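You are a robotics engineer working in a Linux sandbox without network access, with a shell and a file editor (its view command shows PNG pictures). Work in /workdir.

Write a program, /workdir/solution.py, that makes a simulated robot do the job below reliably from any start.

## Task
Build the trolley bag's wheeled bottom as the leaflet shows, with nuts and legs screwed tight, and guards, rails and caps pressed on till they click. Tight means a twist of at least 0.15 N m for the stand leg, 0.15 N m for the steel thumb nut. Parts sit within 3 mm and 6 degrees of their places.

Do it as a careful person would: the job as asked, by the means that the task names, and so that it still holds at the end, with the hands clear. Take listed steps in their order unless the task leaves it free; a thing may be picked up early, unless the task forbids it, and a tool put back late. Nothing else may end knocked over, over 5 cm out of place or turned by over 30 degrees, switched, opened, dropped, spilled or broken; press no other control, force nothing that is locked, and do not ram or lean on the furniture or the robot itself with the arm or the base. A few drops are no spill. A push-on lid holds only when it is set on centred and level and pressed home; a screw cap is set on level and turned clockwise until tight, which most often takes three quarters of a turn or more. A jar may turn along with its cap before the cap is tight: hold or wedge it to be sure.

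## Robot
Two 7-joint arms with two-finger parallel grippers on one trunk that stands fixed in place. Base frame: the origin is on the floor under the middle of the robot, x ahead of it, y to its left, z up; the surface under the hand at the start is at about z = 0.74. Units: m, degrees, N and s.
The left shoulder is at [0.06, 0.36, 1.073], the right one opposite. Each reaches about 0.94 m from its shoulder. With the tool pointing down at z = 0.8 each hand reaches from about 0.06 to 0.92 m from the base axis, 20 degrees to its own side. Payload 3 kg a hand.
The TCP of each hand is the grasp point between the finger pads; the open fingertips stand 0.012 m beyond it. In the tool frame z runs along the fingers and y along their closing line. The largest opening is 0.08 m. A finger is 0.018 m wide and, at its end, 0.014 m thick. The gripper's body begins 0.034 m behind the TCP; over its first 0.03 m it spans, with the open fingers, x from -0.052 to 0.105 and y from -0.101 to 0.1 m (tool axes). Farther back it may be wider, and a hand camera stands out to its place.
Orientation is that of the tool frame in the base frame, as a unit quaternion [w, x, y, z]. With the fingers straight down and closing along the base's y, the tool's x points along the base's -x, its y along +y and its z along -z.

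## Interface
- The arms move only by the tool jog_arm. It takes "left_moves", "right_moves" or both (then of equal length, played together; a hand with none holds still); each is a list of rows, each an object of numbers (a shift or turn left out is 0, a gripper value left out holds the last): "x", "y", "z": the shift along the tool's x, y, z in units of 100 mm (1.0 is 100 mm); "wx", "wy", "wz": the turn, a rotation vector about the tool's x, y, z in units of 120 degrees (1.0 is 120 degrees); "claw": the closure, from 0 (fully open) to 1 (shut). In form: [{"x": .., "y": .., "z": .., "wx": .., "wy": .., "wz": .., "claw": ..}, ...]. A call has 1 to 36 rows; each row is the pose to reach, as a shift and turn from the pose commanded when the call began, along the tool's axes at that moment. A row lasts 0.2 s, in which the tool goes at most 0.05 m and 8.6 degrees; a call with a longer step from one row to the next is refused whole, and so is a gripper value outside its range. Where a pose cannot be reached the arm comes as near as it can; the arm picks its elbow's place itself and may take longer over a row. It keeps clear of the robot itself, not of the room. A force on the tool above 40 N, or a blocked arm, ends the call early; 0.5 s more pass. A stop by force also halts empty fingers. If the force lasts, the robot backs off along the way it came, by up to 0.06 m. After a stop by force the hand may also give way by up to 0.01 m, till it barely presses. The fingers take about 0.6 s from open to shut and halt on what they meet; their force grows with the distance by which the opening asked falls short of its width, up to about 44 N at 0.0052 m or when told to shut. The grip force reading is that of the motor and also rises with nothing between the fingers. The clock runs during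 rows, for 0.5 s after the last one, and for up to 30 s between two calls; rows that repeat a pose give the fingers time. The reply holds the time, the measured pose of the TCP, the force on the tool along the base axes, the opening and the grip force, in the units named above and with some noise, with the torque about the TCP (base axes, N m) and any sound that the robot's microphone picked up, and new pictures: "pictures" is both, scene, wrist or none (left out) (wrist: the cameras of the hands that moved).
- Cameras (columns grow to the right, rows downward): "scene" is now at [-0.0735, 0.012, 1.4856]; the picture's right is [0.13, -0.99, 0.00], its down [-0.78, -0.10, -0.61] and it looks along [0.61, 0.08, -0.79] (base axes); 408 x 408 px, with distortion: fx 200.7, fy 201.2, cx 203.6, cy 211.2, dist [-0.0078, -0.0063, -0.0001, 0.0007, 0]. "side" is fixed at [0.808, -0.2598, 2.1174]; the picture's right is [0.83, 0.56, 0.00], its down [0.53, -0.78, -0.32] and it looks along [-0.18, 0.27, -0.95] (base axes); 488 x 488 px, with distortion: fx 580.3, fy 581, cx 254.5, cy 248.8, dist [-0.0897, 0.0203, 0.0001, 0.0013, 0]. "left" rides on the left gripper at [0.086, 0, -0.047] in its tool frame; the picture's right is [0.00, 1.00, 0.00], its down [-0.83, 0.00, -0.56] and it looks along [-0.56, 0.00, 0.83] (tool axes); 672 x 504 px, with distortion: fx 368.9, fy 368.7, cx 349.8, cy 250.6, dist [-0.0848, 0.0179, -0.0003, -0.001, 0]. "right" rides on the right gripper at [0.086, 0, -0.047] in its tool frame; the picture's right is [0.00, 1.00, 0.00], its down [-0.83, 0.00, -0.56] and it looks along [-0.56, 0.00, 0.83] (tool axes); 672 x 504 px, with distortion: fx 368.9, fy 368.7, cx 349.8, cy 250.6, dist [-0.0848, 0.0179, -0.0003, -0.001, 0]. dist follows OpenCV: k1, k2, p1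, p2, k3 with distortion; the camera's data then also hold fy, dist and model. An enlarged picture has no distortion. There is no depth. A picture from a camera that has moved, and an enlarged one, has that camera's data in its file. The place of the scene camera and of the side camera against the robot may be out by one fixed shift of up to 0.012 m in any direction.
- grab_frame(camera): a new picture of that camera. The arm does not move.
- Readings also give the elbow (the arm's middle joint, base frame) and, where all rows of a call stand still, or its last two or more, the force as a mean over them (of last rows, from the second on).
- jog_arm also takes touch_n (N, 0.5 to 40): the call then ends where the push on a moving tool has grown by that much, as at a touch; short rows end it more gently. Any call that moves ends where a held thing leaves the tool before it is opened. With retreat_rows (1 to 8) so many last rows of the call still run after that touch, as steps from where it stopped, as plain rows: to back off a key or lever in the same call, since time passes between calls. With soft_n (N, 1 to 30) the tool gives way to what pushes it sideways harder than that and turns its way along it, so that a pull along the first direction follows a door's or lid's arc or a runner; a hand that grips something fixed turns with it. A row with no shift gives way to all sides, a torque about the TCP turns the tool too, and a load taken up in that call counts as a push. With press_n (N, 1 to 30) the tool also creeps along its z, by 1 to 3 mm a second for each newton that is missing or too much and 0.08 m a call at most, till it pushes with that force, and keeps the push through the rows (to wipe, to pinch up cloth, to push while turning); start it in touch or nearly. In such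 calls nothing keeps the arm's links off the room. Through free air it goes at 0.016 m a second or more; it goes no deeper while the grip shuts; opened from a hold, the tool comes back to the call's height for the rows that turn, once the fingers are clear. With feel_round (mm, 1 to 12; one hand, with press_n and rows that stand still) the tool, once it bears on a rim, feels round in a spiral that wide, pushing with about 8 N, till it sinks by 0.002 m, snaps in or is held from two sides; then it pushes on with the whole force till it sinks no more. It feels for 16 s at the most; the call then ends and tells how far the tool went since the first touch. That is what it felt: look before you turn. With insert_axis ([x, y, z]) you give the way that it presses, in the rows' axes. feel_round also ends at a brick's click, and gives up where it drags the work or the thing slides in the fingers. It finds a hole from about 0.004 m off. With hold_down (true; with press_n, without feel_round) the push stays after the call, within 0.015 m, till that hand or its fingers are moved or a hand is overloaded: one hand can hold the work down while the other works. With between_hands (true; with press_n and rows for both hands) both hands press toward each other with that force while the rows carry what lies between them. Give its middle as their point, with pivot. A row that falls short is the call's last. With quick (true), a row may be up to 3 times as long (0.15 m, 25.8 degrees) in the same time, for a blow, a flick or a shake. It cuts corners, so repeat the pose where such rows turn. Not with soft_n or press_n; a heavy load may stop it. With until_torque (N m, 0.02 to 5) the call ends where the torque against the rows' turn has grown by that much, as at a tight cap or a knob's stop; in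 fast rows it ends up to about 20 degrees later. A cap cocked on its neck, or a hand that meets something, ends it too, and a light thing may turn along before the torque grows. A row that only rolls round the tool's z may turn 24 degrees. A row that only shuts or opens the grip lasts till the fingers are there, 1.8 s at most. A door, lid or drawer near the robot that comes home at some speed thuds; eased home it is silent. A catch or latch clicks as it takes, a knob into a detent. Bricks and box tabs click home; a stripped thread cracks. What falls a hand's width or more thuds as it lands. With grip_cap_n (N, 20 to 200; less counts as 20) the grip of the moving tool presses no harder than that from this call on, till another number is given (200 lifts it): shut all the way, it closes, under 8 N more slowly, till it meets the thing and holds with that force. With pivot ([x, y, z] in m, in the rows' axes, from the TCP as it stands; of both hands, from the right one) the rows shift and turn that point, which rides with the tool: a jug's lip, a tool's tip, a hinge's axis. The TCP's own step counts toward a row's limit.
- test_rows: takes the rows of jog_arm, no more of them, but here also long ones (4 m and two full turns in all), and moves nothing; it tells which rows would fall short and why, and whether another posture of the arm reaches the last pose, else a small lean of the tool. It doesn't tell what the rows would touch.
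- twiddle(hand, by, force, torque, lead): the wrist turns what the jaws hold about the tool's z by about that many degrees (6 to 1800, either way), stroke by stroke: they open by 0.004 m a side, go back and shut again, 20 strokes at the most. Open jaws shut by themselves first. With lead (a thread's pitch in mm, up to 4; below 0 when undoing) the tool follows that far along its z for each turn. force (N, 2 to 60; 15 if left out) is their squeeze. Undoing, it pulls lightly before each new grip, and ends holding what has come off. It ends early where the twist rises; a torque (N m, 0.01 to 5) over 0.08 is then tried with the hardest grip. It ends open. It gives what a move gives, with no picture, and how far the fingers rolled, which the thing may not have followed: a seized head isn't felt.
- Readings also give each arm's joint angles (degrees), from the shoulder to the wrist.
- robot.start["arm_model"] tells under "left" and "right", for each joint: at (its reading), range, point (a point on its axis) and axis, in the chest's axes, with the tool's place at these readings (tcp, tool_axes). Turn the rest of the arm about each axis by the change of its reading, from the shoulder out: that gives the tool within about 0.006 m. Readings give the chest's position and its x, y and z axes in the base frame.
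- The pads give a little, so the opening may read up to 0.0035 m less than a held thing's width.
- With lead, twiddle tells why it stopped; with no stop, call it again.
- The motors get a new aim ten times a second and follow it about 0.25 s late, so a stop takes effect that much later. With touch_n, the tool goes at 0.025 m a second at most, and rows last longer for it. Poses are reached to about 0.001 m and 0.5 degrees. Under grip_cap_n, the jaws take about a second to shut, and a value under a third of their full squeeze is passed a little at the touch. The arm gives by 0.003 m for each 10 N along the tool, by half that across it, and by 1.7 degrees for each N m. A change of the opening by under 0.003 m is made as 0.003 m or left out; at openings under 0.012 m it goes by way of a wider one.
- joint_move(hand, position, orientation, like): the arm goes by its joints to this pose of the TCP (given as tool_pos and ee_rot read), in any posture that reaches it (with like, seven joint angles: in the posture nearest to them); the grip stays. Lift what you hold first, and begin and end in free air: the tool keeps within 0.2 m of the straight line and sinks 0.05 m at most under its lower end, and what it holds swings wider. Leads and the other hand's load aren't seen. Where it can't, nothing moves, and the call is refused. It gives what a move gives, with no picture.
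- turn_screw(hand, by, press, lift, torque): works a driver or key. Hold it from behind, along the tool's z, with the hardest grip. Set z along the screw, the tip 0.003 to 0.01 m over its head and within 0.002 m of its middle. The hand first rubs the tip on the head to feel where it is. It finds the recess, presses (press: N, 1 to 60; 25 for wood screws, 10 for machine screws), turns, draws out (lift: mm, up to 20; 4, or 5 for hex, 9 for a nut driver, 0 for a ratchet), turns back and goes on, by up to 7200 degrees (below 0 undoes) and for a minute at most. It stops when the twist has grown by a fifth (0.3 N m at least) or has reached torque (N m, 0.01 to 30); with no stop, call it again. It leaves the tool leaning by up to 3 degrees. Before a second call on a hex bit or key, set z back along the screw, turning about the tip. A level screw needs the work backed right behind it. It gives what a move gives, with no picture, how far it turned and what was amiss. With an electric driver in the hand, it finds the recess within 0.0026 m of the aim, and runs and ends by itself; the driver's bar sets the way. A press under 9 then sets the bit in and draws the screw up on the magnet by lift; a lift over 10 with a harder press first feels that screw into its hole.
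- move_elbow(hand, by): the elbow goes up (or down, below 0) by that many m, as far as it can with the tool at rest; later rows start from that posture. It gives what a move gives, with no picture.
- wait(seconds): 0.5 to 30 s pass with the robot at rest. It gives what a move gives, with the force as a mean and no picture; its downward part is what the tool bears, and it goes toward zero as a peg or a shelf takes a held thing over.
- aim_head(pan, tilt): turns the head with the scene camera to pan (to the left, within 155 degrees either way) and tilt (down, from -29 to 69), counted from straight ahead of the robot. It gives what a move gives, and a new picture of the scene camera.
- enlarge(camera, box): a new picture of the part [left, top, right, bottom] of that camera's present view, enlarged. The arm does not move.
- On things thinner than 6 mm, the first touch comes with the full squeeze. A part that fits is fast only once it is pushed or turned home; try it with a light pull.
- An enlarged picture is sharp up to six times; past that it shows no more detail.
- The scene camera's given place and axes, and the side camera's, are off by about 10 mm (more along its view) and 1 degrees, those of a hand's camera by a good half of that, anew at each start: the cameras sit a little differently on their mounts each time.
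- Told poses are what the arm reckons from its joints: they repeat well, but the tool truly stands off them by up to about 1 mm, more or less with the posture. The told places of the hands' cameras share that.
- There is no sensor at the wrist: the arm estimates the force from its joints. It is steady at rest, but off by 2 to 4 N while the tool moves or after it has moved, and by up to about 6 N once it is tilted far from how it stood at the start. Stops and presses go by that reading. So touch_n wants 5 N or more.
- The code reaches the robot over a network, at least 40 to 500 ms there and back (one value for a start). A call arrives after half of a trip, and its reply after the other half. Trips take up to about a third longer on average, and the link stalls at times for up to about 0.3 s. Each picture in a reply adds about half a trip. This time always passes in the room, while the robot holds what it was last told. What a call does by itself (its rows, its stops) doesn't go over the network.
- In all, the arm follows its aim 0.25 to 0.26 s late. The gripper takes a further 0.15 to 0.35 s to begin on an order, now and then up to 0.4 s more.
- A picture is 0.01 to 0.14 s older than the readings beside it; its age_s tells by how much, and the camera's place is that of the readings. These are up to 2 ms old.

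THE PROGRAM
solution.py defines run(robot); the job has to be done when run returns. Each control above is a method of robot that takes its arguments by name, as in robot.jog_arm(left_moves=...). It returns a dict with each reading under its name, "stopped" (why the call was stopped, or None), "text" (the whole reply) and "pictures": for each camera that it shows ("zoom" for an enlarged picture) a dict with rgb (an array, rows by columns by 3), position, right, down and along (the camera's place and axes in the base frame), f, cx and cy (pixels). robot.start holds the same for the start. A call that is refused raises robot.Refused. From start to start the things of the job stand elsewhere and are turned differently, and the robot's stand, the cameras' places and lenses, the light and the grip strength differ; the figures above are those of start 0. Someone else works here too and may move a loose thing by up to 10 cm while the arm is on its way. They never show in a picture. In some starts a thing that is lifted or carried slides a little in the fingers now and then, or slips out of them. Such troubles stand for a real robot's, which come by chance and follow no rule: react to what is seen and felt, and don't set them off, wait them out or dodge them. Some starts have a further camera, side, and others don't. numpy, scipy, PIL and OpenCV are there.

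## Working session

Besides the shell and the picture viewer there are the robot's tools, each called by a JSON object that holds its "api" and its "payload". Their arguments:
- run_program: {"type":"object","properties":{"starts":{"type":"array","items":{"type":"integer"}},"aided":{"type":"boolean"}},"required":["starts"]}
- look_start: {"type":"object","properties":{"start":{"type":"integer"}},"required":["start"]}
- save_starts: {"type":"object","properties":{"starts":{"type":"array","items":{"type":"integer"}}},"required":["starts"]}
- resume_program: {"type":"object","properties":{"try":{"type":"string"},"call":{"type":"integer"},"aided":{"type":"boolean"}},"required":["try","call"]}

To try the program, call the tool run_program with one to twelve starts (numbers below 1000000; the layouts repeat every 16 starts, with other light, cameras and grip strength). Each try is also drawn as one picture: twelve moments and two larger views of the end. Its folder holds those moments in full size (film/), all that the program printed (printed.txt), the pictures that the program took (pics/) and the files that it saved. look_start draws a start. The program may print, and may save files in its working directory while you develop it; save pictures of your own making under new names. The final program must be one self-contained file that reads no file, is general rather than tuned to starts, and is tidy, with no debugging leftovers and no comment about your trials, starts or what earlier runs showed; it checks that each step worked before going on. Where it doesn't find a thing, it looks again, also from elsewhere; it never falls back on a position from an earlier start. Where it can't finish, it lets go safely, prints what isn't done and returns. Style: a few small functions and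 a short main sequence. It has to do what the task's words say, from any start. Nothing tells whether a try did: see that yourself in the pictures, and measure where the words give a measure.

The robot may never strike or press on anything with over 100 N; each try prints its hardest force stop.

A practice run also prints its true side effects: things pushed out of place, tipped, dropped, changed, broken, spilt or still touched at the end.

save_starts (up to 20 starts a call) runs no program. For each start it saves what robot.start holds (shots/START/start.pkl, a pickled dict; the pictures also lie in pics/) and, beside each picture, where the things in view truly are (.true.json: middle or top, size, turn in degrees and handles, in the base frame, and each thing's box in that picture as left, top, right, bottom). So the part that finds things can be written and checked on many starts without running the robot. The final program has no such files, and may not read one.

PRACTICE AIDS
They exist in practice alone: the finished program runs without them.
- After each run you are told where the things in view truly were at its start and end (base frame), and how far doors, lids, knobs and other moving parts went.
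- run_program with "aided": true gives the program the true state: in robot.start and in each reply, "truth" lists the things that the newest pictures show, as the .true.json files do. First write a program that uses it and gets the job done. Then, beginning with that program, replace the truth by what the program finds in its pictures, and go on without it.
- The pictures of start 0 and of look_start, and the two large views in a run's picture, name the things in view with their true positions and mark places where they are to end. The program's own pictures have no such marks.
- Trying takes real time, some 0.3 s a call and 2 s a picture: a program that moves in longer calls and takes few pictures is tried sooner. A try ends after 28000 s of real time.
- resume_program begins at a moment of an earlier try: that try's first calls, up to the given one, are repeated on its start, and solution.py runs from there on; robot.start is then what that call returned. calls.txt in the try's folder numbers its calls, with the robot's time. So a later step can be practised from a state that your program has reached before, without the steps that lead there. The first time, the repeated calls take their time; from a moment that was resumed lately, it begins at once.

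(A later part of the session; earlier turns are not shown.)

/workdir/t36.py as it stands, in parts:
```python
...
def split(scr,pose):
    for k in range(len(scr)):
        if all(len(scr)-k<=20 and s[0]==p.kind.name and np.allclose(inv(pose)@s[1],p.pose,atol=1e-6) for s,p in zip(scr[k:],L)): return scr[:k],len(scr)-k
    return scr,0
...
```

{"api": "run_program", "payload": {"starts": [90,91,93,95,96,97,98,99,132,134,135,137]}}

```text
start 90: the program ran to its end; ended at 2261 s after 1486 calls; force stops 1, the hardest at 40 N; side effects: none; picture: runs/045_start90/film.png
truly, at the start (base frame, m): wheel cradle middle [0.677, 0.455, 0.771], turned 82.0 degrees; trolley wheel middle [0.64, 0.232, 0.776], turned 7.0 degrees; red leg collar middle [0.393, 0.408, 0.752], turned -90.0 degrees; wheel cradle middle [0.615, 0.32, 0.772], turned -90.0 degrees; trolley wheel middle [0.55, 0.232, 0.776], turned 7.0 degrees; red leg collar middle [0.393, 0.32, 0.752], turned -90.0 degrees; kick plate middle [0.645, -0.235, 0.758], turned -90.0 degrees; teal grab handle middle [0.469, -0.235, 0.762], turned -90.0 degrees; steel thumb nut middle [0.518, -0.416, 0.746], turned -174.0 degrees; steel thumb nut middle [0.42, -0.35, 0.754], turned -87.0 degrees; steel thumb nut middle [0.382, -0.394, 0.75], turned 103.0 degrees; steel thumb nut middle [0.675, -0.391, 0.751], turned -165.0 degrees; red wheel guard middle [0.482, 0.408, 0.752], turned -90.0 degrees; red wheel guard middle [0.482, 0.32, 0.752], turned -90.0 degrees; stand leg middle [0.465, 0.232, 0.774], turned 90.0 degrees; stand leg middle [0.406, 0.267, 0.761], turned 52.0 degrees
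truly, at the end (base frame, m): wheel cradle middle [0.565, -0.087, 0.792], turned 90.0 degrees; trolley wheel middle [0.565, 0.127, 0.802], turned 180.0 degrees; red leg collar middle [0.451, 0.128, 0.772], turned -136.0 degrees; wheel cradle middle [0.564, 0.128, 0.792], turned -90.0 degrees; trolley wheel middle [0.565, -0.087, 0.802], turned 0.0 degrees; red leg collar middle [0.452, -0.088, 0.772], turned -84.0 degrees; kick plate middle [0.59, 0.02, 0.77], turned -90.0 degrees; teal grab handle middle [0.47, 0.02, 0.782], turned -90.0 degrees; steel thumb nut middle [0.514, 0.128, 0.779], turned -97.0 degrees; steel thumb nut middle [0.614, 0.129, 0.779], turned -78.0 degrees; steel thumb nut middle [0.615, -0.087, 0.779], turned 130.0 degrees; steel thumb nut middle [0.515, -0.088, 0.779], turned -168.0 degrees; red wheel guard middle [0.565, -0.087, 0.814], turned -90.0 degrees; red wheel guard middle [0.564, 0.128, 0.814], turned -90.0 degrees; stand leg middle [0.452, -0.088, 0.803], turned 138.0 degrees; stand leg middle [0.451, 0.128, 0.803], turned 129.0 degrees
Trying again: the nut is not where it was seen.

start 91: the program ran to its end; ended at 2390 s after 1545 calls; force stops 0; side effects: none; picture: runs/045_start91/film.png
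truly, at the start (base frame, m): wheel cradle middle [0.665, 0.308, 0.772], turned -90.0 degrees; trolley wheel middle [0.69, 0.132, 0.776], turned 3.0 degrees; red leg collar middle [0.41, 0.373, 0.744], turned -115.0 degrees; wheel cradle middle [0.665, 0.22, 0.772], turned -90.0 degrees; trolley wheel middle [0.6, 0.132, 0.776], turned 3.0 degrees; red leg collar middle [0.429, 0.232, 0.752], turned 138.0 degrees; kick plate middle [0.696, -0.334, 0.758], turned -90.0 degrees; teal grab handle middle [0.52, -0.335, 0.762], turned -90.0 degrees; steel thumb nut middle [0.478, -0.518, 0.746], turned -145.0 degrees; steel thumb nut middle [0.48, -0.403, 0.754], turned 87.0 degrees; steel thumb nut middle [0.551, -0.484, 0.754], turned -72.0 degrees; steel thumb nut middle [0.707, -0.433, 0.754], turned -128.0 degrees; red wheel guard middle [0.532, 0.308, 0.752], turned -90.0 degrees; red wheel guard middle [0.53, 0.241, 0.752], turned 95.0 degrees; stand leg middle [0.515, 0.132, 0.774], turned 90.0 degrees; stand leg middle [0.451, 0.315, 0.762], turned 110.0 degrees
truly, at the end (base frame, m): wheel cradle middle [0.634, 0.028, 0.792], turned -93.0 degrees; trolley wheel middle [0.62, -0.187, 0.802], turned 177.0 degrees; red leg collar middle [0.508, -0.181, 0.772], turned -135.0 degrees; wheel cradle middle [0.621, -0.187, 0.792], turned -94.0 degrees; trolley wheel middle [0.633, 0.029, 0.802], turned -3.0 degrees; red leg collar middle [0.522, 0.035, 0.772], turned 116.0 degrees; kick plate middle [0.652, -0.081, 0.77], turned -94.0 degrees; teal grab handle middle [0.533, -0.074, 0.782], turned -93.0 degrees; steel thumb nut middle [0.584, 0.031, 0.779], turned -95.0 degrees; steel thumb nut middle [0.684, 0.025, 0.779], turned 93.0 degrees; steel thumb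 nut middle [0.671, -0.19, 0.779], turned -65.0 degrees; red wheel guard middle [0.634, 0.028, 0.814], turned -93.0 degrees; red wheel guard middle [0.621, -0.187, 0.814], turned 86.0 degrees; stand leg middle [0.508, -0.18, 0.803], turned 124.0 degrees; stand leg middle [0.521, 0.035, 0.803], turned -68.0 degrees; skid rail middle [0.634, -0.08, 0.779], turned -94.0 degrees
Trying again: the cradle has slipped in the fingers.

start 93: the program ran to its end; ended at 2617 s after 1467 calls; force stops 0; side effects: none; picture: runs/045_start93/film.png
truly, at the start (base frame, m): wheel cradle middle [0.715, 0.358, 0.772], turned -90.0 degrees; trolley wheel middle [0.74, 0.182, 0.776], turned 9.0 degrees; red leg collar middle [0.508, 0.318, 0.752], turned -5.0 degrees; wheel cradle middle [0.715, 0.27, 0.772], turned -90.0 degrees; trolley wheel middle [0.65, 0.182, 0.776], turned 8.0 degrees; red leg collar middle [0.478, 0.21, 0.752], turned 119.0 degrees; kick plate middle [0.745, -0.285, 0.758], turned -90.0 degrees; teal grab handle middle [0.569, -0.285, 0.762], turned -90.0 degrees; steel thumb nut middle [0.685, -0.4, 0.754], turned -113.0 degrees; steel thumb nut middle [0.757, -0.408, 0.754], turned 169.0 degrees; steel thumb nut middle [0.469, -0.367, 0.754], turned 168.0 degrees; steel thumb nut middle [0.689, -0.449, 0.746], turned -145.0 degrees; red wheel guard middle [0.582, 0.358, 0.752], turned -90.0 degrees; red wheel guard middle [0.582, 0.27, 0.752], turned -90.0 degrees; stand leg middle [0.589, 0.198, 0.762], turned -73.0 degrees; stand leg middle [0.534, 0.204, 0.762], turned 112.0 degrees
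truly, at the end (base frame, m): wheel cradle middle [0.681, 0.081, 0.792], turned -91.0 degrees; trolley wheel middle [0.682, 0.08, 0.802], turned 179.0 degrees; red leg collar middle [0.569, 0.083, 0.772], turned -36.0 degrees; wheel cradle middle [0.676, -0.136, 0.792], turned -91.0 degrees; trolley wheel middle [0.675, -0.136, 0.802], turned 179.0 degrees; red leg collar middle [0.564, -0.133, 0.772], turned 90.0 degrees; kick plate middle [0.705, -0.029, 0.77], turned -91.0 degrees; teal grab handle middle [0.584, -0.025, 0.782], turned -92.0 degrees; steel thumb nut middle [0.727, -0.136, 0.779], turned -94.0 degrees; steel thumb nut middle [0.627, -0.134, 0.779], turned -174.0 degrees; steel thumb nut middle [0.731, 0.08, 0.779], turned 178.0 degrees; steel thumb nut middle [0.631, 0.082, 0.779], turned 130.0 degrees; red wheel guard middle [0.681, 0.081, 0.814], turned -91.0 degrees; red wheel guard middle [0.676, -0.136, 0.814], turned -92.0 degrees; stand leg middle [0.568, 0.083, 0.803], turned 111.0 degrees; stand leg middle [0.564, -0.133, 0.803], turned 104.0 degrees

start 95: the program ran to its end; ended at 3062 s after 1739 calls; force stops 0; side effects: none; picture: runs/045_start95/film.png
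truly, at the start (base frame, m): wheel cradle middle [0.777, 0.425, 0.772], turned 130.0 degrees; trolley wheel middle [0.74, 0.232, 0.776], turned 7.0 degrees; red leg collar middle [0.477, 0.426, 0.752], turned -106.0 degrees; wheel cradle middle [0.715, 0.32, 0.772], turned -90.0 degrees; trolley wheel middle [0.65, 0.232, 0.776], turned 7.0 degrees; red leg collar middle [0.455, 0.361, 0.75], turned -146.0 degrees; kick plate middle [0.745, -0.235, 0.758], turned -90.0 degrees; teal grab handle middle [0.569, -0.235, 0.762], turned -90.0 degrees; steel thumb nut middle [0.739, -0.392, 0.751], turned -64.0 degrees; steel thumb nut middle [0.526, -0.41, 0.746], turned 12.0 degrees; steel thumb nut middle [0.478, -0.419, 0.746], turned -97.0 degrees; steel thumb nut middle [0.526, -0.311, 0.754], turned 89.0 degrees; red wheel guard middle [0.563, 0.4, 0.752], turned 108.0 degrees; red wheel guard middle [0.582, 0.32, 0.752], turned -90.0 degrees; stand leg middle [0.565, 0.232, 0.774], turned 90.0 degrees; stand leg middle [0.497, 0.232, 0.774], turned 90.0 degrees
truly, at the end (base frame, m): wheel cradle middle [0.676, 0.13, 0.792], turned 89.0 degrees; trolley wheel middle [0.674, -0.087, 0.802], turned 179.0 degrees; red leg collar middle [0.56, -0.085, 0.772], turned -165.0 degrees; wheel cradle middle [0.673, -0.085, 0.792], turned -91.0 degrees; trolley wheel middle [0.677, 0.129, 0.802], turned 179.0 degrees; red leg collar middle [0.562, 0.131, 0.772], turned 167.0 degrees; kick plate middle [0.7, 0.022, 0.77], turned -91.0 degrees; teal grab handle middle [0.58, 0.024, 0.782], turned -91.0 degrees; steel thumb nut middle [0.623, -0.085, 0.779], turned -153.0 degrees; steel thumb nut middle [0.723, -0.087, 0.779], turned -50.0 degrees; steel thumb nut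 middle [0.626, 0.131, 0.779], turned -131.0 degrees; steel thumb nut middle [0.726, 0.129, 0.779], turned 106.0 degrees; red wheel guard middle [0.676, 0.13, 0.814], turned 89.0 degrees; red wheel guard middle [0.673, -0.085, 0.814], turned -91.0 degrees; stand leg middle [0.563, 0.132, 0.803], turned 136.0 degrees; stand leg middle [0.56, -0.084, 0.803], turned 119.0 degrees
Trying again: the right arm was stopped on its way.
Trying again: the nut is not where it was seen.

start 96: the program ran to its end; ended at 2886 s after 1687 calls; force stops 0; side effects: none; picture: runs/045_start96/film.png
truly, at the start (base frame, m): wheel cradle middle [0.665, 0.508, 0.772], turned -90.0 degrees; trolley wheel middle [0.69, 0.332, 0.776], turned 11.0 degrees; red leg collar middle [0.439, 0.572, 0.744], turned -5.0 degrees; wheel cradle middle [0.665, 0.42, 0.772], turned -90.0 degrees; trolley wheel middle [0.6, 0.332, 0.776], turned 11.0 degrees; red leg collar middle [0.415, 0.386, 0.752], turned -107.0 degrees; kick plate middle [0.695, -0.135, 0.758], turned -90.0 degrees; teal grab handle middle [0.519, -0.135, 0.762], turned -90.0 degrees; steel thumb nut middle [0.712, -0.265, 0.754], turned -11.0 degrees; steel thumb nut middle [0.426, -0.203, 0.754], turned -157.0 degrees; steel thumb nut middle [0.508, -0.315, 0.746], turned -44.0 degrees; steel thumb nut middle [0.424, -0.248, 0.754], turned -40.0 degrees; red wheel guard middle [0.532, 0.508, 0.752], turned -90.0 degrees; red wheel guard middle [0.532, 0.42, 0.752], turned -90.0 degrees; stand leg middle [0.521, 0.306, 0.762], turned -109.0 degrees; stand leg middle [0.447, 0.332, 0.774], turned 90.0 degrees
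truly, at the end (base frame, m): wheel cradle middle [0.621, 0.008, 0.792], turned -92.0 degrees; trolley wheel middle [0.62, 0.009, 0.802], turned -2.0 degrees; red leg collar middle [0.509, 0.011, 0.772], turned -111.0 degrees; wheel cradle middle [0.628, 0.224, 0.792], turned -92.0 degrees; trolley wheel middle [0.627, 0.223, 0.802], turned -2.0 degrees; red leg collar middle [0.515, 0.228, 0.772], turned -108.0 degrees; kick plate middle [0.65, 0.115, 0.77], turned -92.0 degrees; teal grab handle middle [0.529, 0.119, 0.782], turned -92.0 degrees; steel thumb nut middle [0.578, 0.225, 0.779], turned -24.0 degrees; steel thumb nut middle [0.678, 0.222, 0.779], turned -88.0 degrees; steel thumb nut middle [0.671, 0.006, 0.779], turned -96.0 degrees; steel thumb nut middle [0.571, 0.01, 0.779], turned -58.0 degrees; red wheel guard middle [0.628, 0.224, 0.814], turned -92.0 degrees; red wheel guard middle [0.621, 0.008, 0.814], turned -92.0 degrees; stand leg middle [0.515, 0.228, 0.803], turned 99.0 degrees; stand leg middle [0.508, 0.012, 0.803], turned 103.0 degrees
Trying again: the leg is not where it was seen.

start 97: the program ran to its end; ended at 2485 s after 1487 calls; force stops 0; side effects: none; picture: runs/045_start97/film.png
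truly, at the start (base frame, m): wheel cradle middle [0.732, 0.34, 0.772], turned -84.0 degrees; trolley wheel middle [0.74, 0.132, 0.776], turned 4.0 degrees; red leg collar middle [0.475, 0.348, 0.751], turned -12.0 degrees; wheel cradle middle [0.725, 0.23, 0.772], turned -179.0 degrees; trolley wheel middle [0.65, 0.132, 0.776], turned 4.0 degrees; red leg collar middle [0.487, 0.252, 0.752], turned 84.0 degrees; kick plate middle [0.745, -0.335, 0.758], turned -90.0 degrees; teal grab handle middle [0.564, -0.307, 0.762], turned 81.0 degrees; steel thumb nut middle [0.634, -0.475, 0.754], turned 58.0 degrees; steel thumb nut middle [0.477, -0.515, 0.746], turned -140.0 degrees; steel thumb nut middle [0.562, -0.45, 0.754], turned -70.0 degrees; steel thumb nut middle [0.507, -0.428, 0.754], turned -115.0 degrees; red wheel guard middle [0.55, 0.339, 0.752], turned 94.0 degrees; red wheel guard middle [0.615, 0.242, 0.752], turned -55.0 degrees; stand leg middle [0.567, 0.117, 0.762], turned -102.0 degrees; stand leg middle [0.497, 0.132, 0.774], turned 90.0 degrees
truly, at the end (base frame, m): wheel cradle middle [0.67, -0.191, 0.792], turned -90.0 degrees; trolley wheel middle [0.67, -0.191, 0.802], turned 180.0 degrees; red leg collar middle [0.557, 0.026, 0.772], turned 32.0 degrees; wheel cradle middle [0.671, 0.026, 0.792], turned -90.0 degrees; trolley wheel middle [0.67, 0.026, 0.802], turned 0.0 degrees; red leg collar middle [0.557, -0.19, 0.772], turned 54.0 degrees; kick plate middle [0.695, -0.082, 0.77], turned -91.0 degrees; teal grab handle middle [0.576, -0.082, 0.782], turned 90.0 degrees; steel thumb nut middle [0.621, 0.026, 0.779], turned 84.0 degrees; steel thumb nut middle [0.721, 0.026, 0.779], turned -61.0 degrees; steel thumb nut middle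 [0.72, -0.19, 0.779], turned -62.0 degrees; steel thumb nut middle [0.62, -0.19, 0.779], turned -105.0 degrees; red wheel guard middle [0.671, 0.026, 0.814], turned 90.0 degrees; red wheel guard middle [0.67, -0.191, 0.814], turned -90.0 degrees; stand leg middle [0.558, 0.026, 0.803], turned 91.0 degrees; stand leg middle [0.557, -0.19, 0.803], turned 117.0 degrees

start 98: the program ran to its end; ended at 2554 s after 1511 calls; force stops 0; side effects: none; picture: runs/045_start98/film.png
truly, at the start (base frame, m): wheel cradle middle [0.615, 0.408, 0.772], turned -90.0 degrees; trolley wheel middle [0.64, 0.232, 0.776], turned 8.0 degrees; red leg collar middle [0.421, 0.472, 0.744], turned -130.0 degrees; wheel cradle middle [0.615, 0.32, 0.772], turned -90.0 degrees; trolley wheel middle [0.55, 0.232, 0.776], turned 8.0 degrees; red leg collar middle [0.398, 0.373, 0.752], turned -150.0 degrees; kick plate middle [0.645, -0.235, 0.758], turned -90.0 degrees; teal grab handle middle [0.469, -0.235, 0.762], turned -90.0 degrees; steel thumb nut middle [0.377, -0.411, 0.746], turned 2.0 degrees; steel thumb nut middle [0.381, -0.275, 0.754], turned 153.0 degrees; steel thumb nut middle [0.508, -0.333, 0.754], turned 143.0 degrees; steel thumb nut middle [0.535, -0.415, 0.746], turned 50.0 degrees; red wheel guard middle [0.482, 0.408, 0.752], turned -90.0 degrees; red wheel guard middle [0.491, 0.324, 0.752], turned 115.0 degrees; stand leg middle [0.489, 0.218, 0.762], turned -42.0 degrees; stand leg middle [0.377, 0.268, 0.762], turned -136.0 degrees
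truly, at the end (base frame, m): wheel cradle middle [0.565, -0.091, 0.792], turned -93.0 degrees; trolley wheel middle [0.578, 0.125, 0.802], turned -4.0 degrees; red leg collar middle [0.454, -0.085, 0.772], turned 89.0 degrees; wheel cradle middle [0.579, 0.125, 0.792], turned -94.0 degrees; trolley wheel middle [0.565, -0.091, 0.802], turned -3.0 degrees; red leg collar middle [0.467, 0.132, 0.772], turned 174.0 degrees; kick plate middle [0.598, 0.015, 0.77], turned -93.0 degrees; teal grab handle middle [0.477, 0.022, 0.782], turned -94.0 degrees; steel thumb nut middle [0.629, 0.122, 0.779], turned 79.0 degrees; steel thumb nut middle [0.516, -0.088, 0.779], turned 144.0 degrees; steel thumb nut middle [0.616, -0.094, 0.779], turned 146.0 degrees; steel thumb nut middle [0.529, 0.128, 0.779], turned 110.0 degrees; red wheel guard middle [0.579, 0.125, 0.814], turned -94.0 degrees; red wheel guard middle [0.565, -0.091, 0.814], turned 87.0 degrees; stand leg middle [0.453, -0.084, 0.803], turned 12.0 degrees; stand leg middle [0.466, 0.132, 0.803], turned 61.0 degrees
Trying again: the nut is not where it was seen.

start 99: the program ran to its end; ended at 2979 s after 1615 calls; force stops 0; side effects: none; picture: runs/045_start99/film.png
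truly, at the start (base frame, m): wheel cradle middle [0.688, 0.45, 0.772], turned -6.0 degrees; trolley wheel middle [0.74, 0.232, 0.776], turned 2.0 degrees; red leg collar middle [0.479, 0.485, 0.744], turned 162.0 degrees; wheel cradle middle [0.805, 0.339, 0.77], turned -26.0 degrees; trolley wheel middle [0.65, 0.232, 0.776], turned 2.0 degrees; red leg collar middle [0.476, 0.349, 0.752], turned -58.0 degrees; kick plate middle [0.745, -0.235, 0.758], turned -90.0 degrees; teal grab handle middle [0.569, -0.235, 0.762], turned -90.0 degrees; steel thumb nut middle [0.476, -0.402, 0.746], turned 44.0 degrees; steel thumb nut middle [0.702, -0.346, 0.754], turned -142.0 degrees; steel thumb nut middle [0.472, -0.305, 0.754], turned -74.0 degrees; steel thumb nut middle [0.555, -0.367, 0.754], turned -39.0 degrees; red wheel guard middle [0.582, 0.408, 0.752], turned -90.0 degrees; red wheel guard middle [0.588, 0.329, 0.752], turned 92.0 degrees; stand leg middle [0.677, 0.302, 0.762], turned 52.0 degrees; stand leg middle [0.472, 0.289, 0.762], turned 87.0 degrees
truly, at the end (base frame, m): wheel cradle middle [0.668, -0.082, 0.792], turned -91.0 degrees; trolley wheel middle [0.667, -0.082, 0.802], turned -1.0 degrees; red leg collar middle [0.555, -0.079, 0.772], turned 102.0 degrees; wheel cradle middle [0.674, 0.134, 0.792], turned -92.0 degrees; trolley wheel middle [0.674, 0.133, 0.802], turned 178.0 degrees; red leg collar middle [0.561, 0.136, 0.772], turned -48.0 degrees; kick plate middle [0.696, 0.025, 0.77], turned -91.0 degrees; teal grab handle middle [0.575, 0.028, 0.782], turned -91.0 degrees; steel thumb nut middle [0.718, -0.083, 0.779], turned -26.0 degrees; steel thumb nut middle [0.623, 0.135, 0.779], turned -142.0 degrees; steel thumb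 nut middle [0.723, 0.133, 0.779], turned 9.0 degrees; steel thumb nut middle [0.618, -0.081, 0.779], turned -39.0 degrees; red wheel guard middle [0.674, 0.134, 0.814], turned -92.0 degrees; red wheel guard middle [0.668, -0.082, 0.814], turned 89.0 degrees; stand leg middle [0.555, -0.079, 0.803], turned 43.0 degrees; stand leg middle [0.56, 0.137, 0.803], turned 67.0 degrees

start 132: the program ran to its end; ended at 3428 s after 1774 calls; force stops 0; side effects: none; picture: runs/045_start132/film.png
truly, at the start (base frame, m): wheel cradle middle [0.715, 0.308, 0.772], turned -90.0 degrees; trolley wheel middle [0.74, 0.132, 0.776], turned 8.0 degrees; red leg collar middle [0.492, 0.356, 0.749], turned -11.0 degrees; wheel cradle middle [0.715, 0.22, 0.772], turned -90.0 degrees; trolley wheel middle [0.65, 0.132, 0.776], turned 8.0 degrees; red leg collar middle [0.467, 0.271, 0.752], turned -117.0 degrees; kick plate middle [0.745, -0.335, 0.758], turned -90.0 degrees; teal grab handle middle [0.567, -0.358, 0.762], turned -113.0 degrees; steel thumb nut middle [0.723, -0.495, 0.75], turned 128.0 degrees; steel thumb nut middle [0.463, -0.485, 0.752], turned -108.0 degrees; steel thumb nut middle [0.604, -0.459, 0.754], turned 106.0 degrees; steel thumb nut middle [0.549, -0.509, 0.746], turned 137.0 degrees; red wheel guard middle [0.594, 0.309, 0.752], turned 28.0 degrees; red wheel guard middle [0.582, 0.22, 0.752], turned -90.0 degrees; stand leg middle [0.553, 0.092, 0.761], turned -77.0 degrees; stand leg middle [0.464, 0.17, 0.761], turned 79.0 degrees
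truly, at the end (base frame, m): wheel cradle middle [0.668, -0.189, 0.792], turned -89.0 degrees; trolley wheel middle [0.667, 0.026, 0.802], turned -179.0 degrees; red leg collar middle [0.556, -0.19, 0.772], turned 27.0 degrees; wheel cradle middle [0.666, 0.027, 0.792], turned -89.0 degrees; trolley wheel middle [0.668, -0.19, 0.802], turned 1.0 degrees; red leg collar middle [0.554, 0.026, 0.772], turned -129.0 degrees; kick plate middle [0.693, -0.08, 0.77], turned -90.0 degrees; teal grab handle middle [0.573, -0.082, 0.782], turned -89.0 degrees; steel thumb nut middle [0.718, -0.189, 0.779], turned 97.0 degrees; steel thumb nut middle [0.618, -0.189, 0.779], turned -147.0 degrees; steel thumb nut middle [0.617, 0.027, 0.779], turned 114.0 degrees; steel thumb nut middle [0.717, 0.027, 0.779], turned -135.0 degrees; red wheel guard middle [0.668, -0.189, 0.814], turned 91.0 degrees; red wheel guard middle [0.666, 0.027, 0.814], turned -89.0 degrees; stand leg middle [0.554, 0.026, 0.803], turned 108.0 degrees; stand leg middle [0.555, -0.19, 0.803], turned -163.0 degrees
Trying again: the nut is not where it was seen.
Trying again: the nut is not where it was seen.
Trying again: no nut is to be seen.
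Trying again: the nut is not where it was seen.

start 134: the program ran to its end; ended at 3909 s after 2169 calls; force stops 13, the hardest at 40 N; side effects: none; picture: runs/045_start134/film.png
truly, at the start (base frame, m): wheel cradle middle [0.815, 0.508, 0.772], turned -90.0 degrees; trolley wheel middle [0.84, 0.332, 0.776], turned 2.0 degrees; red leg collar middle [0.567, 0.479, 0.752], turned 1.0 degrees; wheel cradle middle [0.885, 0.436, 0.772], turned -97.0 degrees; trolley wheel middle [0.75, 0.332, 0.776], turned 3.0 degrees; red leg collar middle [0.581, 0.583, 0.744], turned -133.0 degrees; kick plate middle [0.845, -0.135, 0.758], turned -90.0 degrees; teal grab handle middle [0.669, -0.135, 0.762], turned -90.0 degrees; steel thumb nut middle [0.85, -0.291, 0.752], turned -178.0 degrees; steel thumb nut middle [0.661, -0.318, 0.746], turned 97.0 degrees; steel thumb nut middle [0.572, -0.268, 0.754], turned 28.0 degrees; steel thumb nut middle [0.629, -0.255, 0.754], turned 90.0 degrees; red wheel guard middle [0.689, 0.531, 0.752], turned 22.0 degrees; red wheel guard middle [0.682, 0.42, 0.752], turned -90.0 degrees; stand leg middle [0.757, 0.427, 0.762], turned -72.0 degrees; stand leg middle [0.616, 0.342, 0.762], turned -55.0 degrees
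truly, at the end (base frame, m): wheel cradle middle [0.762, 0.013, 0.792], turned -91.0 degrees; trolley wheel middle [0.763, 0.013, 0.802], turned 179.0 degrees; wheel cradle middle [0.766, 0.228, 0.792], turned -91.0 degrees; trolley wheel middle [0.766, 0.227, 0.802], turned -1.0 degrees; red leg collar middle [0.65, 0.014, 0.772], turned 148.0 degrees; kick plate middle [0.789, 0.119, 0.77], turned 89.0 degrees; teal grab handle middle [0.669, 0.121, 0.782], turned -91.0 degrees; steel thumb nut middle [0.712, 0.013, 0.779], turned -170.0 degrees; steel thumb nut middle [0.715, 0.229, 0.779], turned 126.0 degrees; steel thumb nut middle [0.815, 0.227, 0.779], turned 99.0 degrees; steel thumb nut middle [0.812, 0.011, 0.779], turned 86.0 degrees; red wheel guard middle [0.762, 0.013, 0.814], turned 89.0 degrees; red wheel guard middle [0.766, 0.228, 0.814], turned -91.0 degrees; stand leg middle [0.652, 0.23, 0.803], turned -20.0 degrees; stand leg middle [0.649, 0.014, 0.803], turned -96.0 degrees; skid rail middle [0.771, 0.12, 0.779], turned -91.0 degrees
Trying again: the fingers do not get down to the part.
Trying again: the fingers do not get down to the part.
Trying again: the rail is not where it was seen.
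Trying again: the fingers do not get down to the part.
Trying again: the fingers do not get down to the part.

start 135: the program ran to its end; ended at 2740 s after 1774 calls; force stops 0; side effects: none; picture: runs/045_start135/film.png
truly, at the start (base frame, m): wheel cradle middle [0.715, 0.508, 0.772], turned -90.0 degrees; trolley wheel middle [0.74, 0.332, 0.776], turned 7.0 degrees; red leg collar middle [0.471, 0.452, 0.752], turned 170.0 degrees; wheel cradle middle [0.715, 0.42, 0.772], turned -90.0 degrees; trolley wheel middle [0.65, 0.332, 0.776], turned 7.0 degrees; red leg collar middle [0.46, 0.584, 0.744], turned 168.0 degrees; kick plate middle [0.745, -0.135, 0.758], turned -90.0 degrees; teal grab handle middle [0.569, -0.135, 0.762], turned -90.0 degrees; steel thumb nut middle [0.482, -0.221, 0.754], turned -110.0 degrees; steel thumb nut middle [0.76, -0.289, 0.752], turned 28.0 degrees; steel thumb nut middle [0.553, -0.315, 0.746], turned 62.0 degrees; steel thumb nut middle [0.608, -0.319, 0.746], turned 158.0 degrees; red wheel guard middle [0.582, 0.508, 0.752], turned -90.0 degrees; red wheel guard middle [0.582, 0.42, 0.752], turned -90.0 degrees; stand leg middle [0.566, 0.356, 0.762], turned 0.0 degrees; stand leg middle [0.502, 0.394, 0.762], turned -9.0 degrees
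truly, at the end (base frame, m): wheel cradle middle [0.677, 0.217, 0.792], turned -92.0 degrees; trolley wheel middle [0.676, 0.216, 0.802], turned -2.0 degrees; red leg collar middle [0.563, 0.221, 0.772], turned 121.0 degrees; wheel cradle middle [0.667, 0.001, 0.792], turned -92.0 degrees; trolley wheel middle [0.666, 0.002, 0.802], turned -2.0 degrees; red leg collar middle [0.555, 0.006, 0.772], turned 103.0 degrees; kick plate middle [0.698, 0.108, 0.77], turned -92.0 degrees; teal grab handle middle [0.577, 0.114, 0.782], turned -93.0 degrees; steel thumb nut middle [0.626, 0.219, 0.779], turned -46.0 degrees; steel thumb nut middle [0.617, 0.003, 0.779], turned -29.0 degrees; steel thumb nut middle [0.717, -0.001, 0.779], turned 10.0 degrees; steel thumb nut middle [0.726, 0.215, 0.779], turned -172.0 degrees; red wheel guard middle [0.667, 0.001, 0.814], turned -92.0 degrees; red wheel guard middle [0.677, 0.217, 0.814], turned -92.0 degrees; stand leg middle [0.555, 0.006, 0.803], turned 104.0 degrees; stand leg middle [0.563, 0.222, 0.803], turned 107.0 degrees

start 137: the program ran to its end; ended at 2602 s after 1495 calls; force stops 0; side effects: none; picture: runs/045_start137/film.png
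truly, at the start (base frame, m): wheel cradle middle [0.626, 0.449, 0.772], turned 77.0 degrees; trolley wheel middle [0.59, 0.282, 0.776], turned 9.0 degrees; red leg collar middle [0.31, 0.481, 0.752], turned -145.0 degrees; wheel cradle middle [0.565, 0.37, 0.772], turned -90.0 degrees; trolley wheel middle [0.5, 0.282, 0.776], turned 9.0 degrees; red leg collar middle [0.305, 0.336, 0.75], turned -41.0 degrees; kick plate middle [0.595, -0.185, 0.758], turned -90.0 degrees; teal grab handle middle [0.419, -0.185, 0.762], turned -90.0 degrees; steel thumb nut middle [0.388, -0.366, 0.746], turned 117.0 degrees; steel thumb nut middle [0.556, -0.331, 0.754], turned -85.0 degrees; steel thumb nut middle [0.49, -0.364, 0.746], turned -99.0 degrees; steel thumb nut middle [0.618, -0.305, 0.754], turned 173.0 degrees; red wheel guard middle [0.432, 0.458, 0.752], turned -90.0 degrees; red wheel guard middle [0.432, 0.37, 0.752], turned -90.0 degrees; stand leg middle [0.423, 0.296, 0.762], turned 135.0 degrees; stand leg middle [0.368, 0.277, 0.762], turned -85.0 degrees
truly, at the end (base frame, m): wheel cradle middle [0.518, -0.028, 0.792], turned 90.0 degrees; trolley wheel middle [0.519, -0.028, 0.802], turned 180.0 degrees; red leg collar middle [0.405, 0.188, 0.772], turned 154.0 degrees; wheel cradle middle [0.519, 0.188, 0.792], turned -91.0 degrees; trolley wheel middle [0.518, 0.188, 0.802], turned -1.0 degrees; red leg collar middle [0.406, -0.029, 0.772], turned -85.0 degrees; kick plate middle [0.544, 0.079, 0.77], turned -90.0 degrees; teal grab handle middle [0.424, 0.08, 0.782], turned -90.0 degrees; steel thumb nut middle [0.468, -0.028, 0.779], turned 63.0 degrees; steel thumb nut middle [0.568, -0.029, 0.779], turned -76.0 degrees; steel thumb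 nut middle [0.569, 0.187, 0.779], turned -172.0 degrees; steel thumb nut middle [0.469, 0.188, 0.779], turned -169.0 degrees; red wheel guard middle [0.518, -0.028, 0.814], turned -90.0 degrees; red wheel guard middle [0.519, 0.188, 0.814], turned -91.0 degrees; stand leg middle [0.405, -0.028, 0.803], turned 121.0 degrees; stand leg middle [0.406, 0.188, 0.803], turned 15.0 degrees
```

```bash
cd /workdir && ls runs | grep 045 && ls runs/045_start134 runs/045_start134/film && ls runs/045_start134/pics | tail -5 && cat show.py && for d in runs/045_*; do echo "$d: $(grep -c . $d/printed.txt) lines, stopped: $(grep -c -i 'not done' $d/printed.txt)"; done; cp solution.py final_045.py; cp -r src src_045
```

```text
045_start132
045_start134
045_start135
045_start137
045_start90
045_start91
045_start93
045_start95
045_start96
045_start97
045_start98
045_start99
runs/045_start134:
calls.txt
film
film.png
pics
printed.txt
solution.py

runs/045_start134/film:
00_0s.png
01_94s.png
02_201s.png
03_323s.png
04_629s.png
05_963s.png
06_1327s.png
07_1814s.png
08_2487s.png
09_2912s.png
10_3401s.png
11_3909s.png
979_right.png
989_right.json
989_right.png
996_right.json
996_right.png
from sol import *
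import sys,glob
# show.py run n1 n2 ... [scale]
run=sys.argv[1]; ns=[int(a) for a in sys.argv[2:] if a.isdigit()]
sc=float(next((a for a in sys.argv[2:] if '.' in a),0.75)); ims=[]
for n in ns:
    v=reload(f'runs/{run}/p{n:03d}.pkl'); im=cv2.resize((255*(v.rgb[...,::-1]/255.)**(1/1.2)).astype(np.uint8),None,fx=sc,fy=sc,interpolation=cv2.INTER_AREA if sc<1 else cv2.INTER_CUBIC)
    cv2.putText(im,f"{n} {v.p['tag']}",(4,14),0,.5,(0,255,255)); ims.append(im)
c=min(len(ims),max(1,int(1600//ims[0].shape[1])))
while len(ims)%c: ims.append(ims[0]*0)
cv2.imwrite('v/a.png',np.vstack([np.hstack(ims[k:k+c]) for k in range(0,len(ims),c)]))
runs/045_start132: 4 lines, stopped: 0
runs/045_start134: 5 lines, stopped: 0
runs/045_start135: 0 lines, stopped: 0
runs/045_start137: 0 lines, stopped: 0
runs/045_start90: 1 lines, stopped: 0
runs/045_start91: 1 lines, stopped: 0
runs/045_start93: 0 lines, stopped: 0
runs/045_start95: 2 lines, stopped: 0
runs/045_start96: 1 lines, stopped: 0
runs/045_start97: 0 lines, stopped: 0
runs/045_start98: 1 lines, stopped: 0
runs/045_start99: 0 lines, stopped: 0
```

View /workdir/runs/045_start134/film.png

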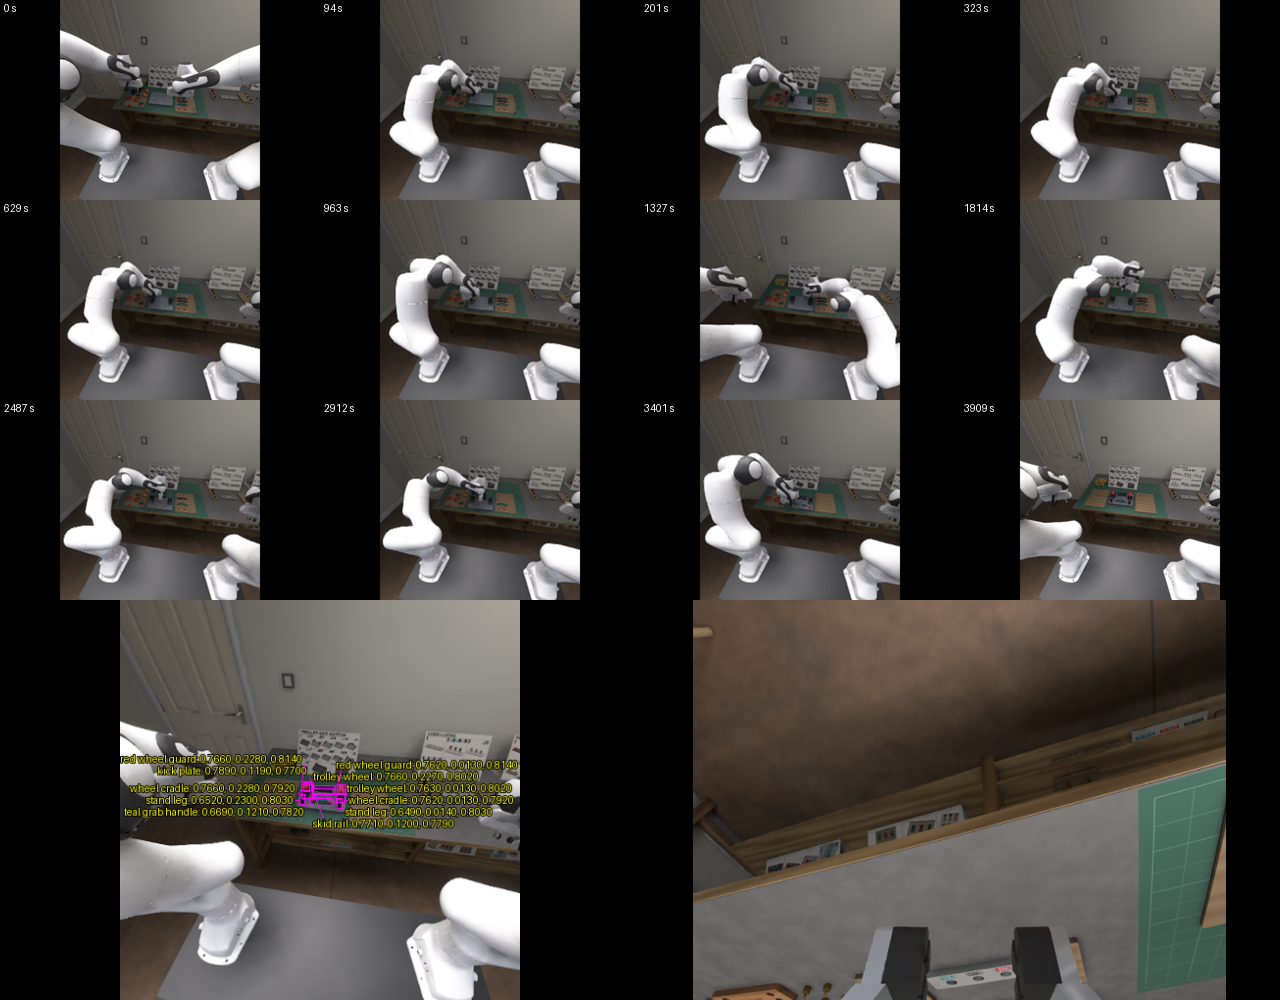

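```bash
cd /workdir && head -5 runs/045_start134/calls.txt | cut -c1-250; grep -n -i -E "force|stop" runs/045_start134/calls.txt | cut -c1-260 | head -40; cat > t81.py <<'E'
import glob,cv2,numpy as np,re,sys
run=sys.argv[1]; back=int(sys.argv[2]) if len(sys.argv)>2 else 1
ims=[]
for d in sorted(glob.glob(f'runs/{run}_*'),key=lambda d:int(d.split('start')[1])):
    ps=sorted(glob.glob(d+'/pics/*.png'),key=lambda p:int(p.split('/')[-1].split('_')[0]))
    im=cv2.imread(ps[-back]); im=(255*(im/255.)**(1/1.4)).astype(np.uint8)
    im=cv2.resize(im,None,fx=.75,fy=.75,interpolation=cv2.INTER_AREA)
    cv2.putText(im,d[5:]+' '+ps[-back].split('/')[-1],(4,14),0,.5,(0,255,255)); ims.append(im)
while len(ims)%3: ims.append(ims[0]*0)
cv2.imwrite('v/a.png',np.vstack([np.hstack(ims[k:k+3]) for k in range(0,len(ims),3)]))
E
python3 t81.py 045 1
```

```text
1 2.1 s jog_arm
2 4.4 s jog_arm
3 4.6 s grab_frame
4 8.3 s jog_arm
5 8.5 s grab_frame
```

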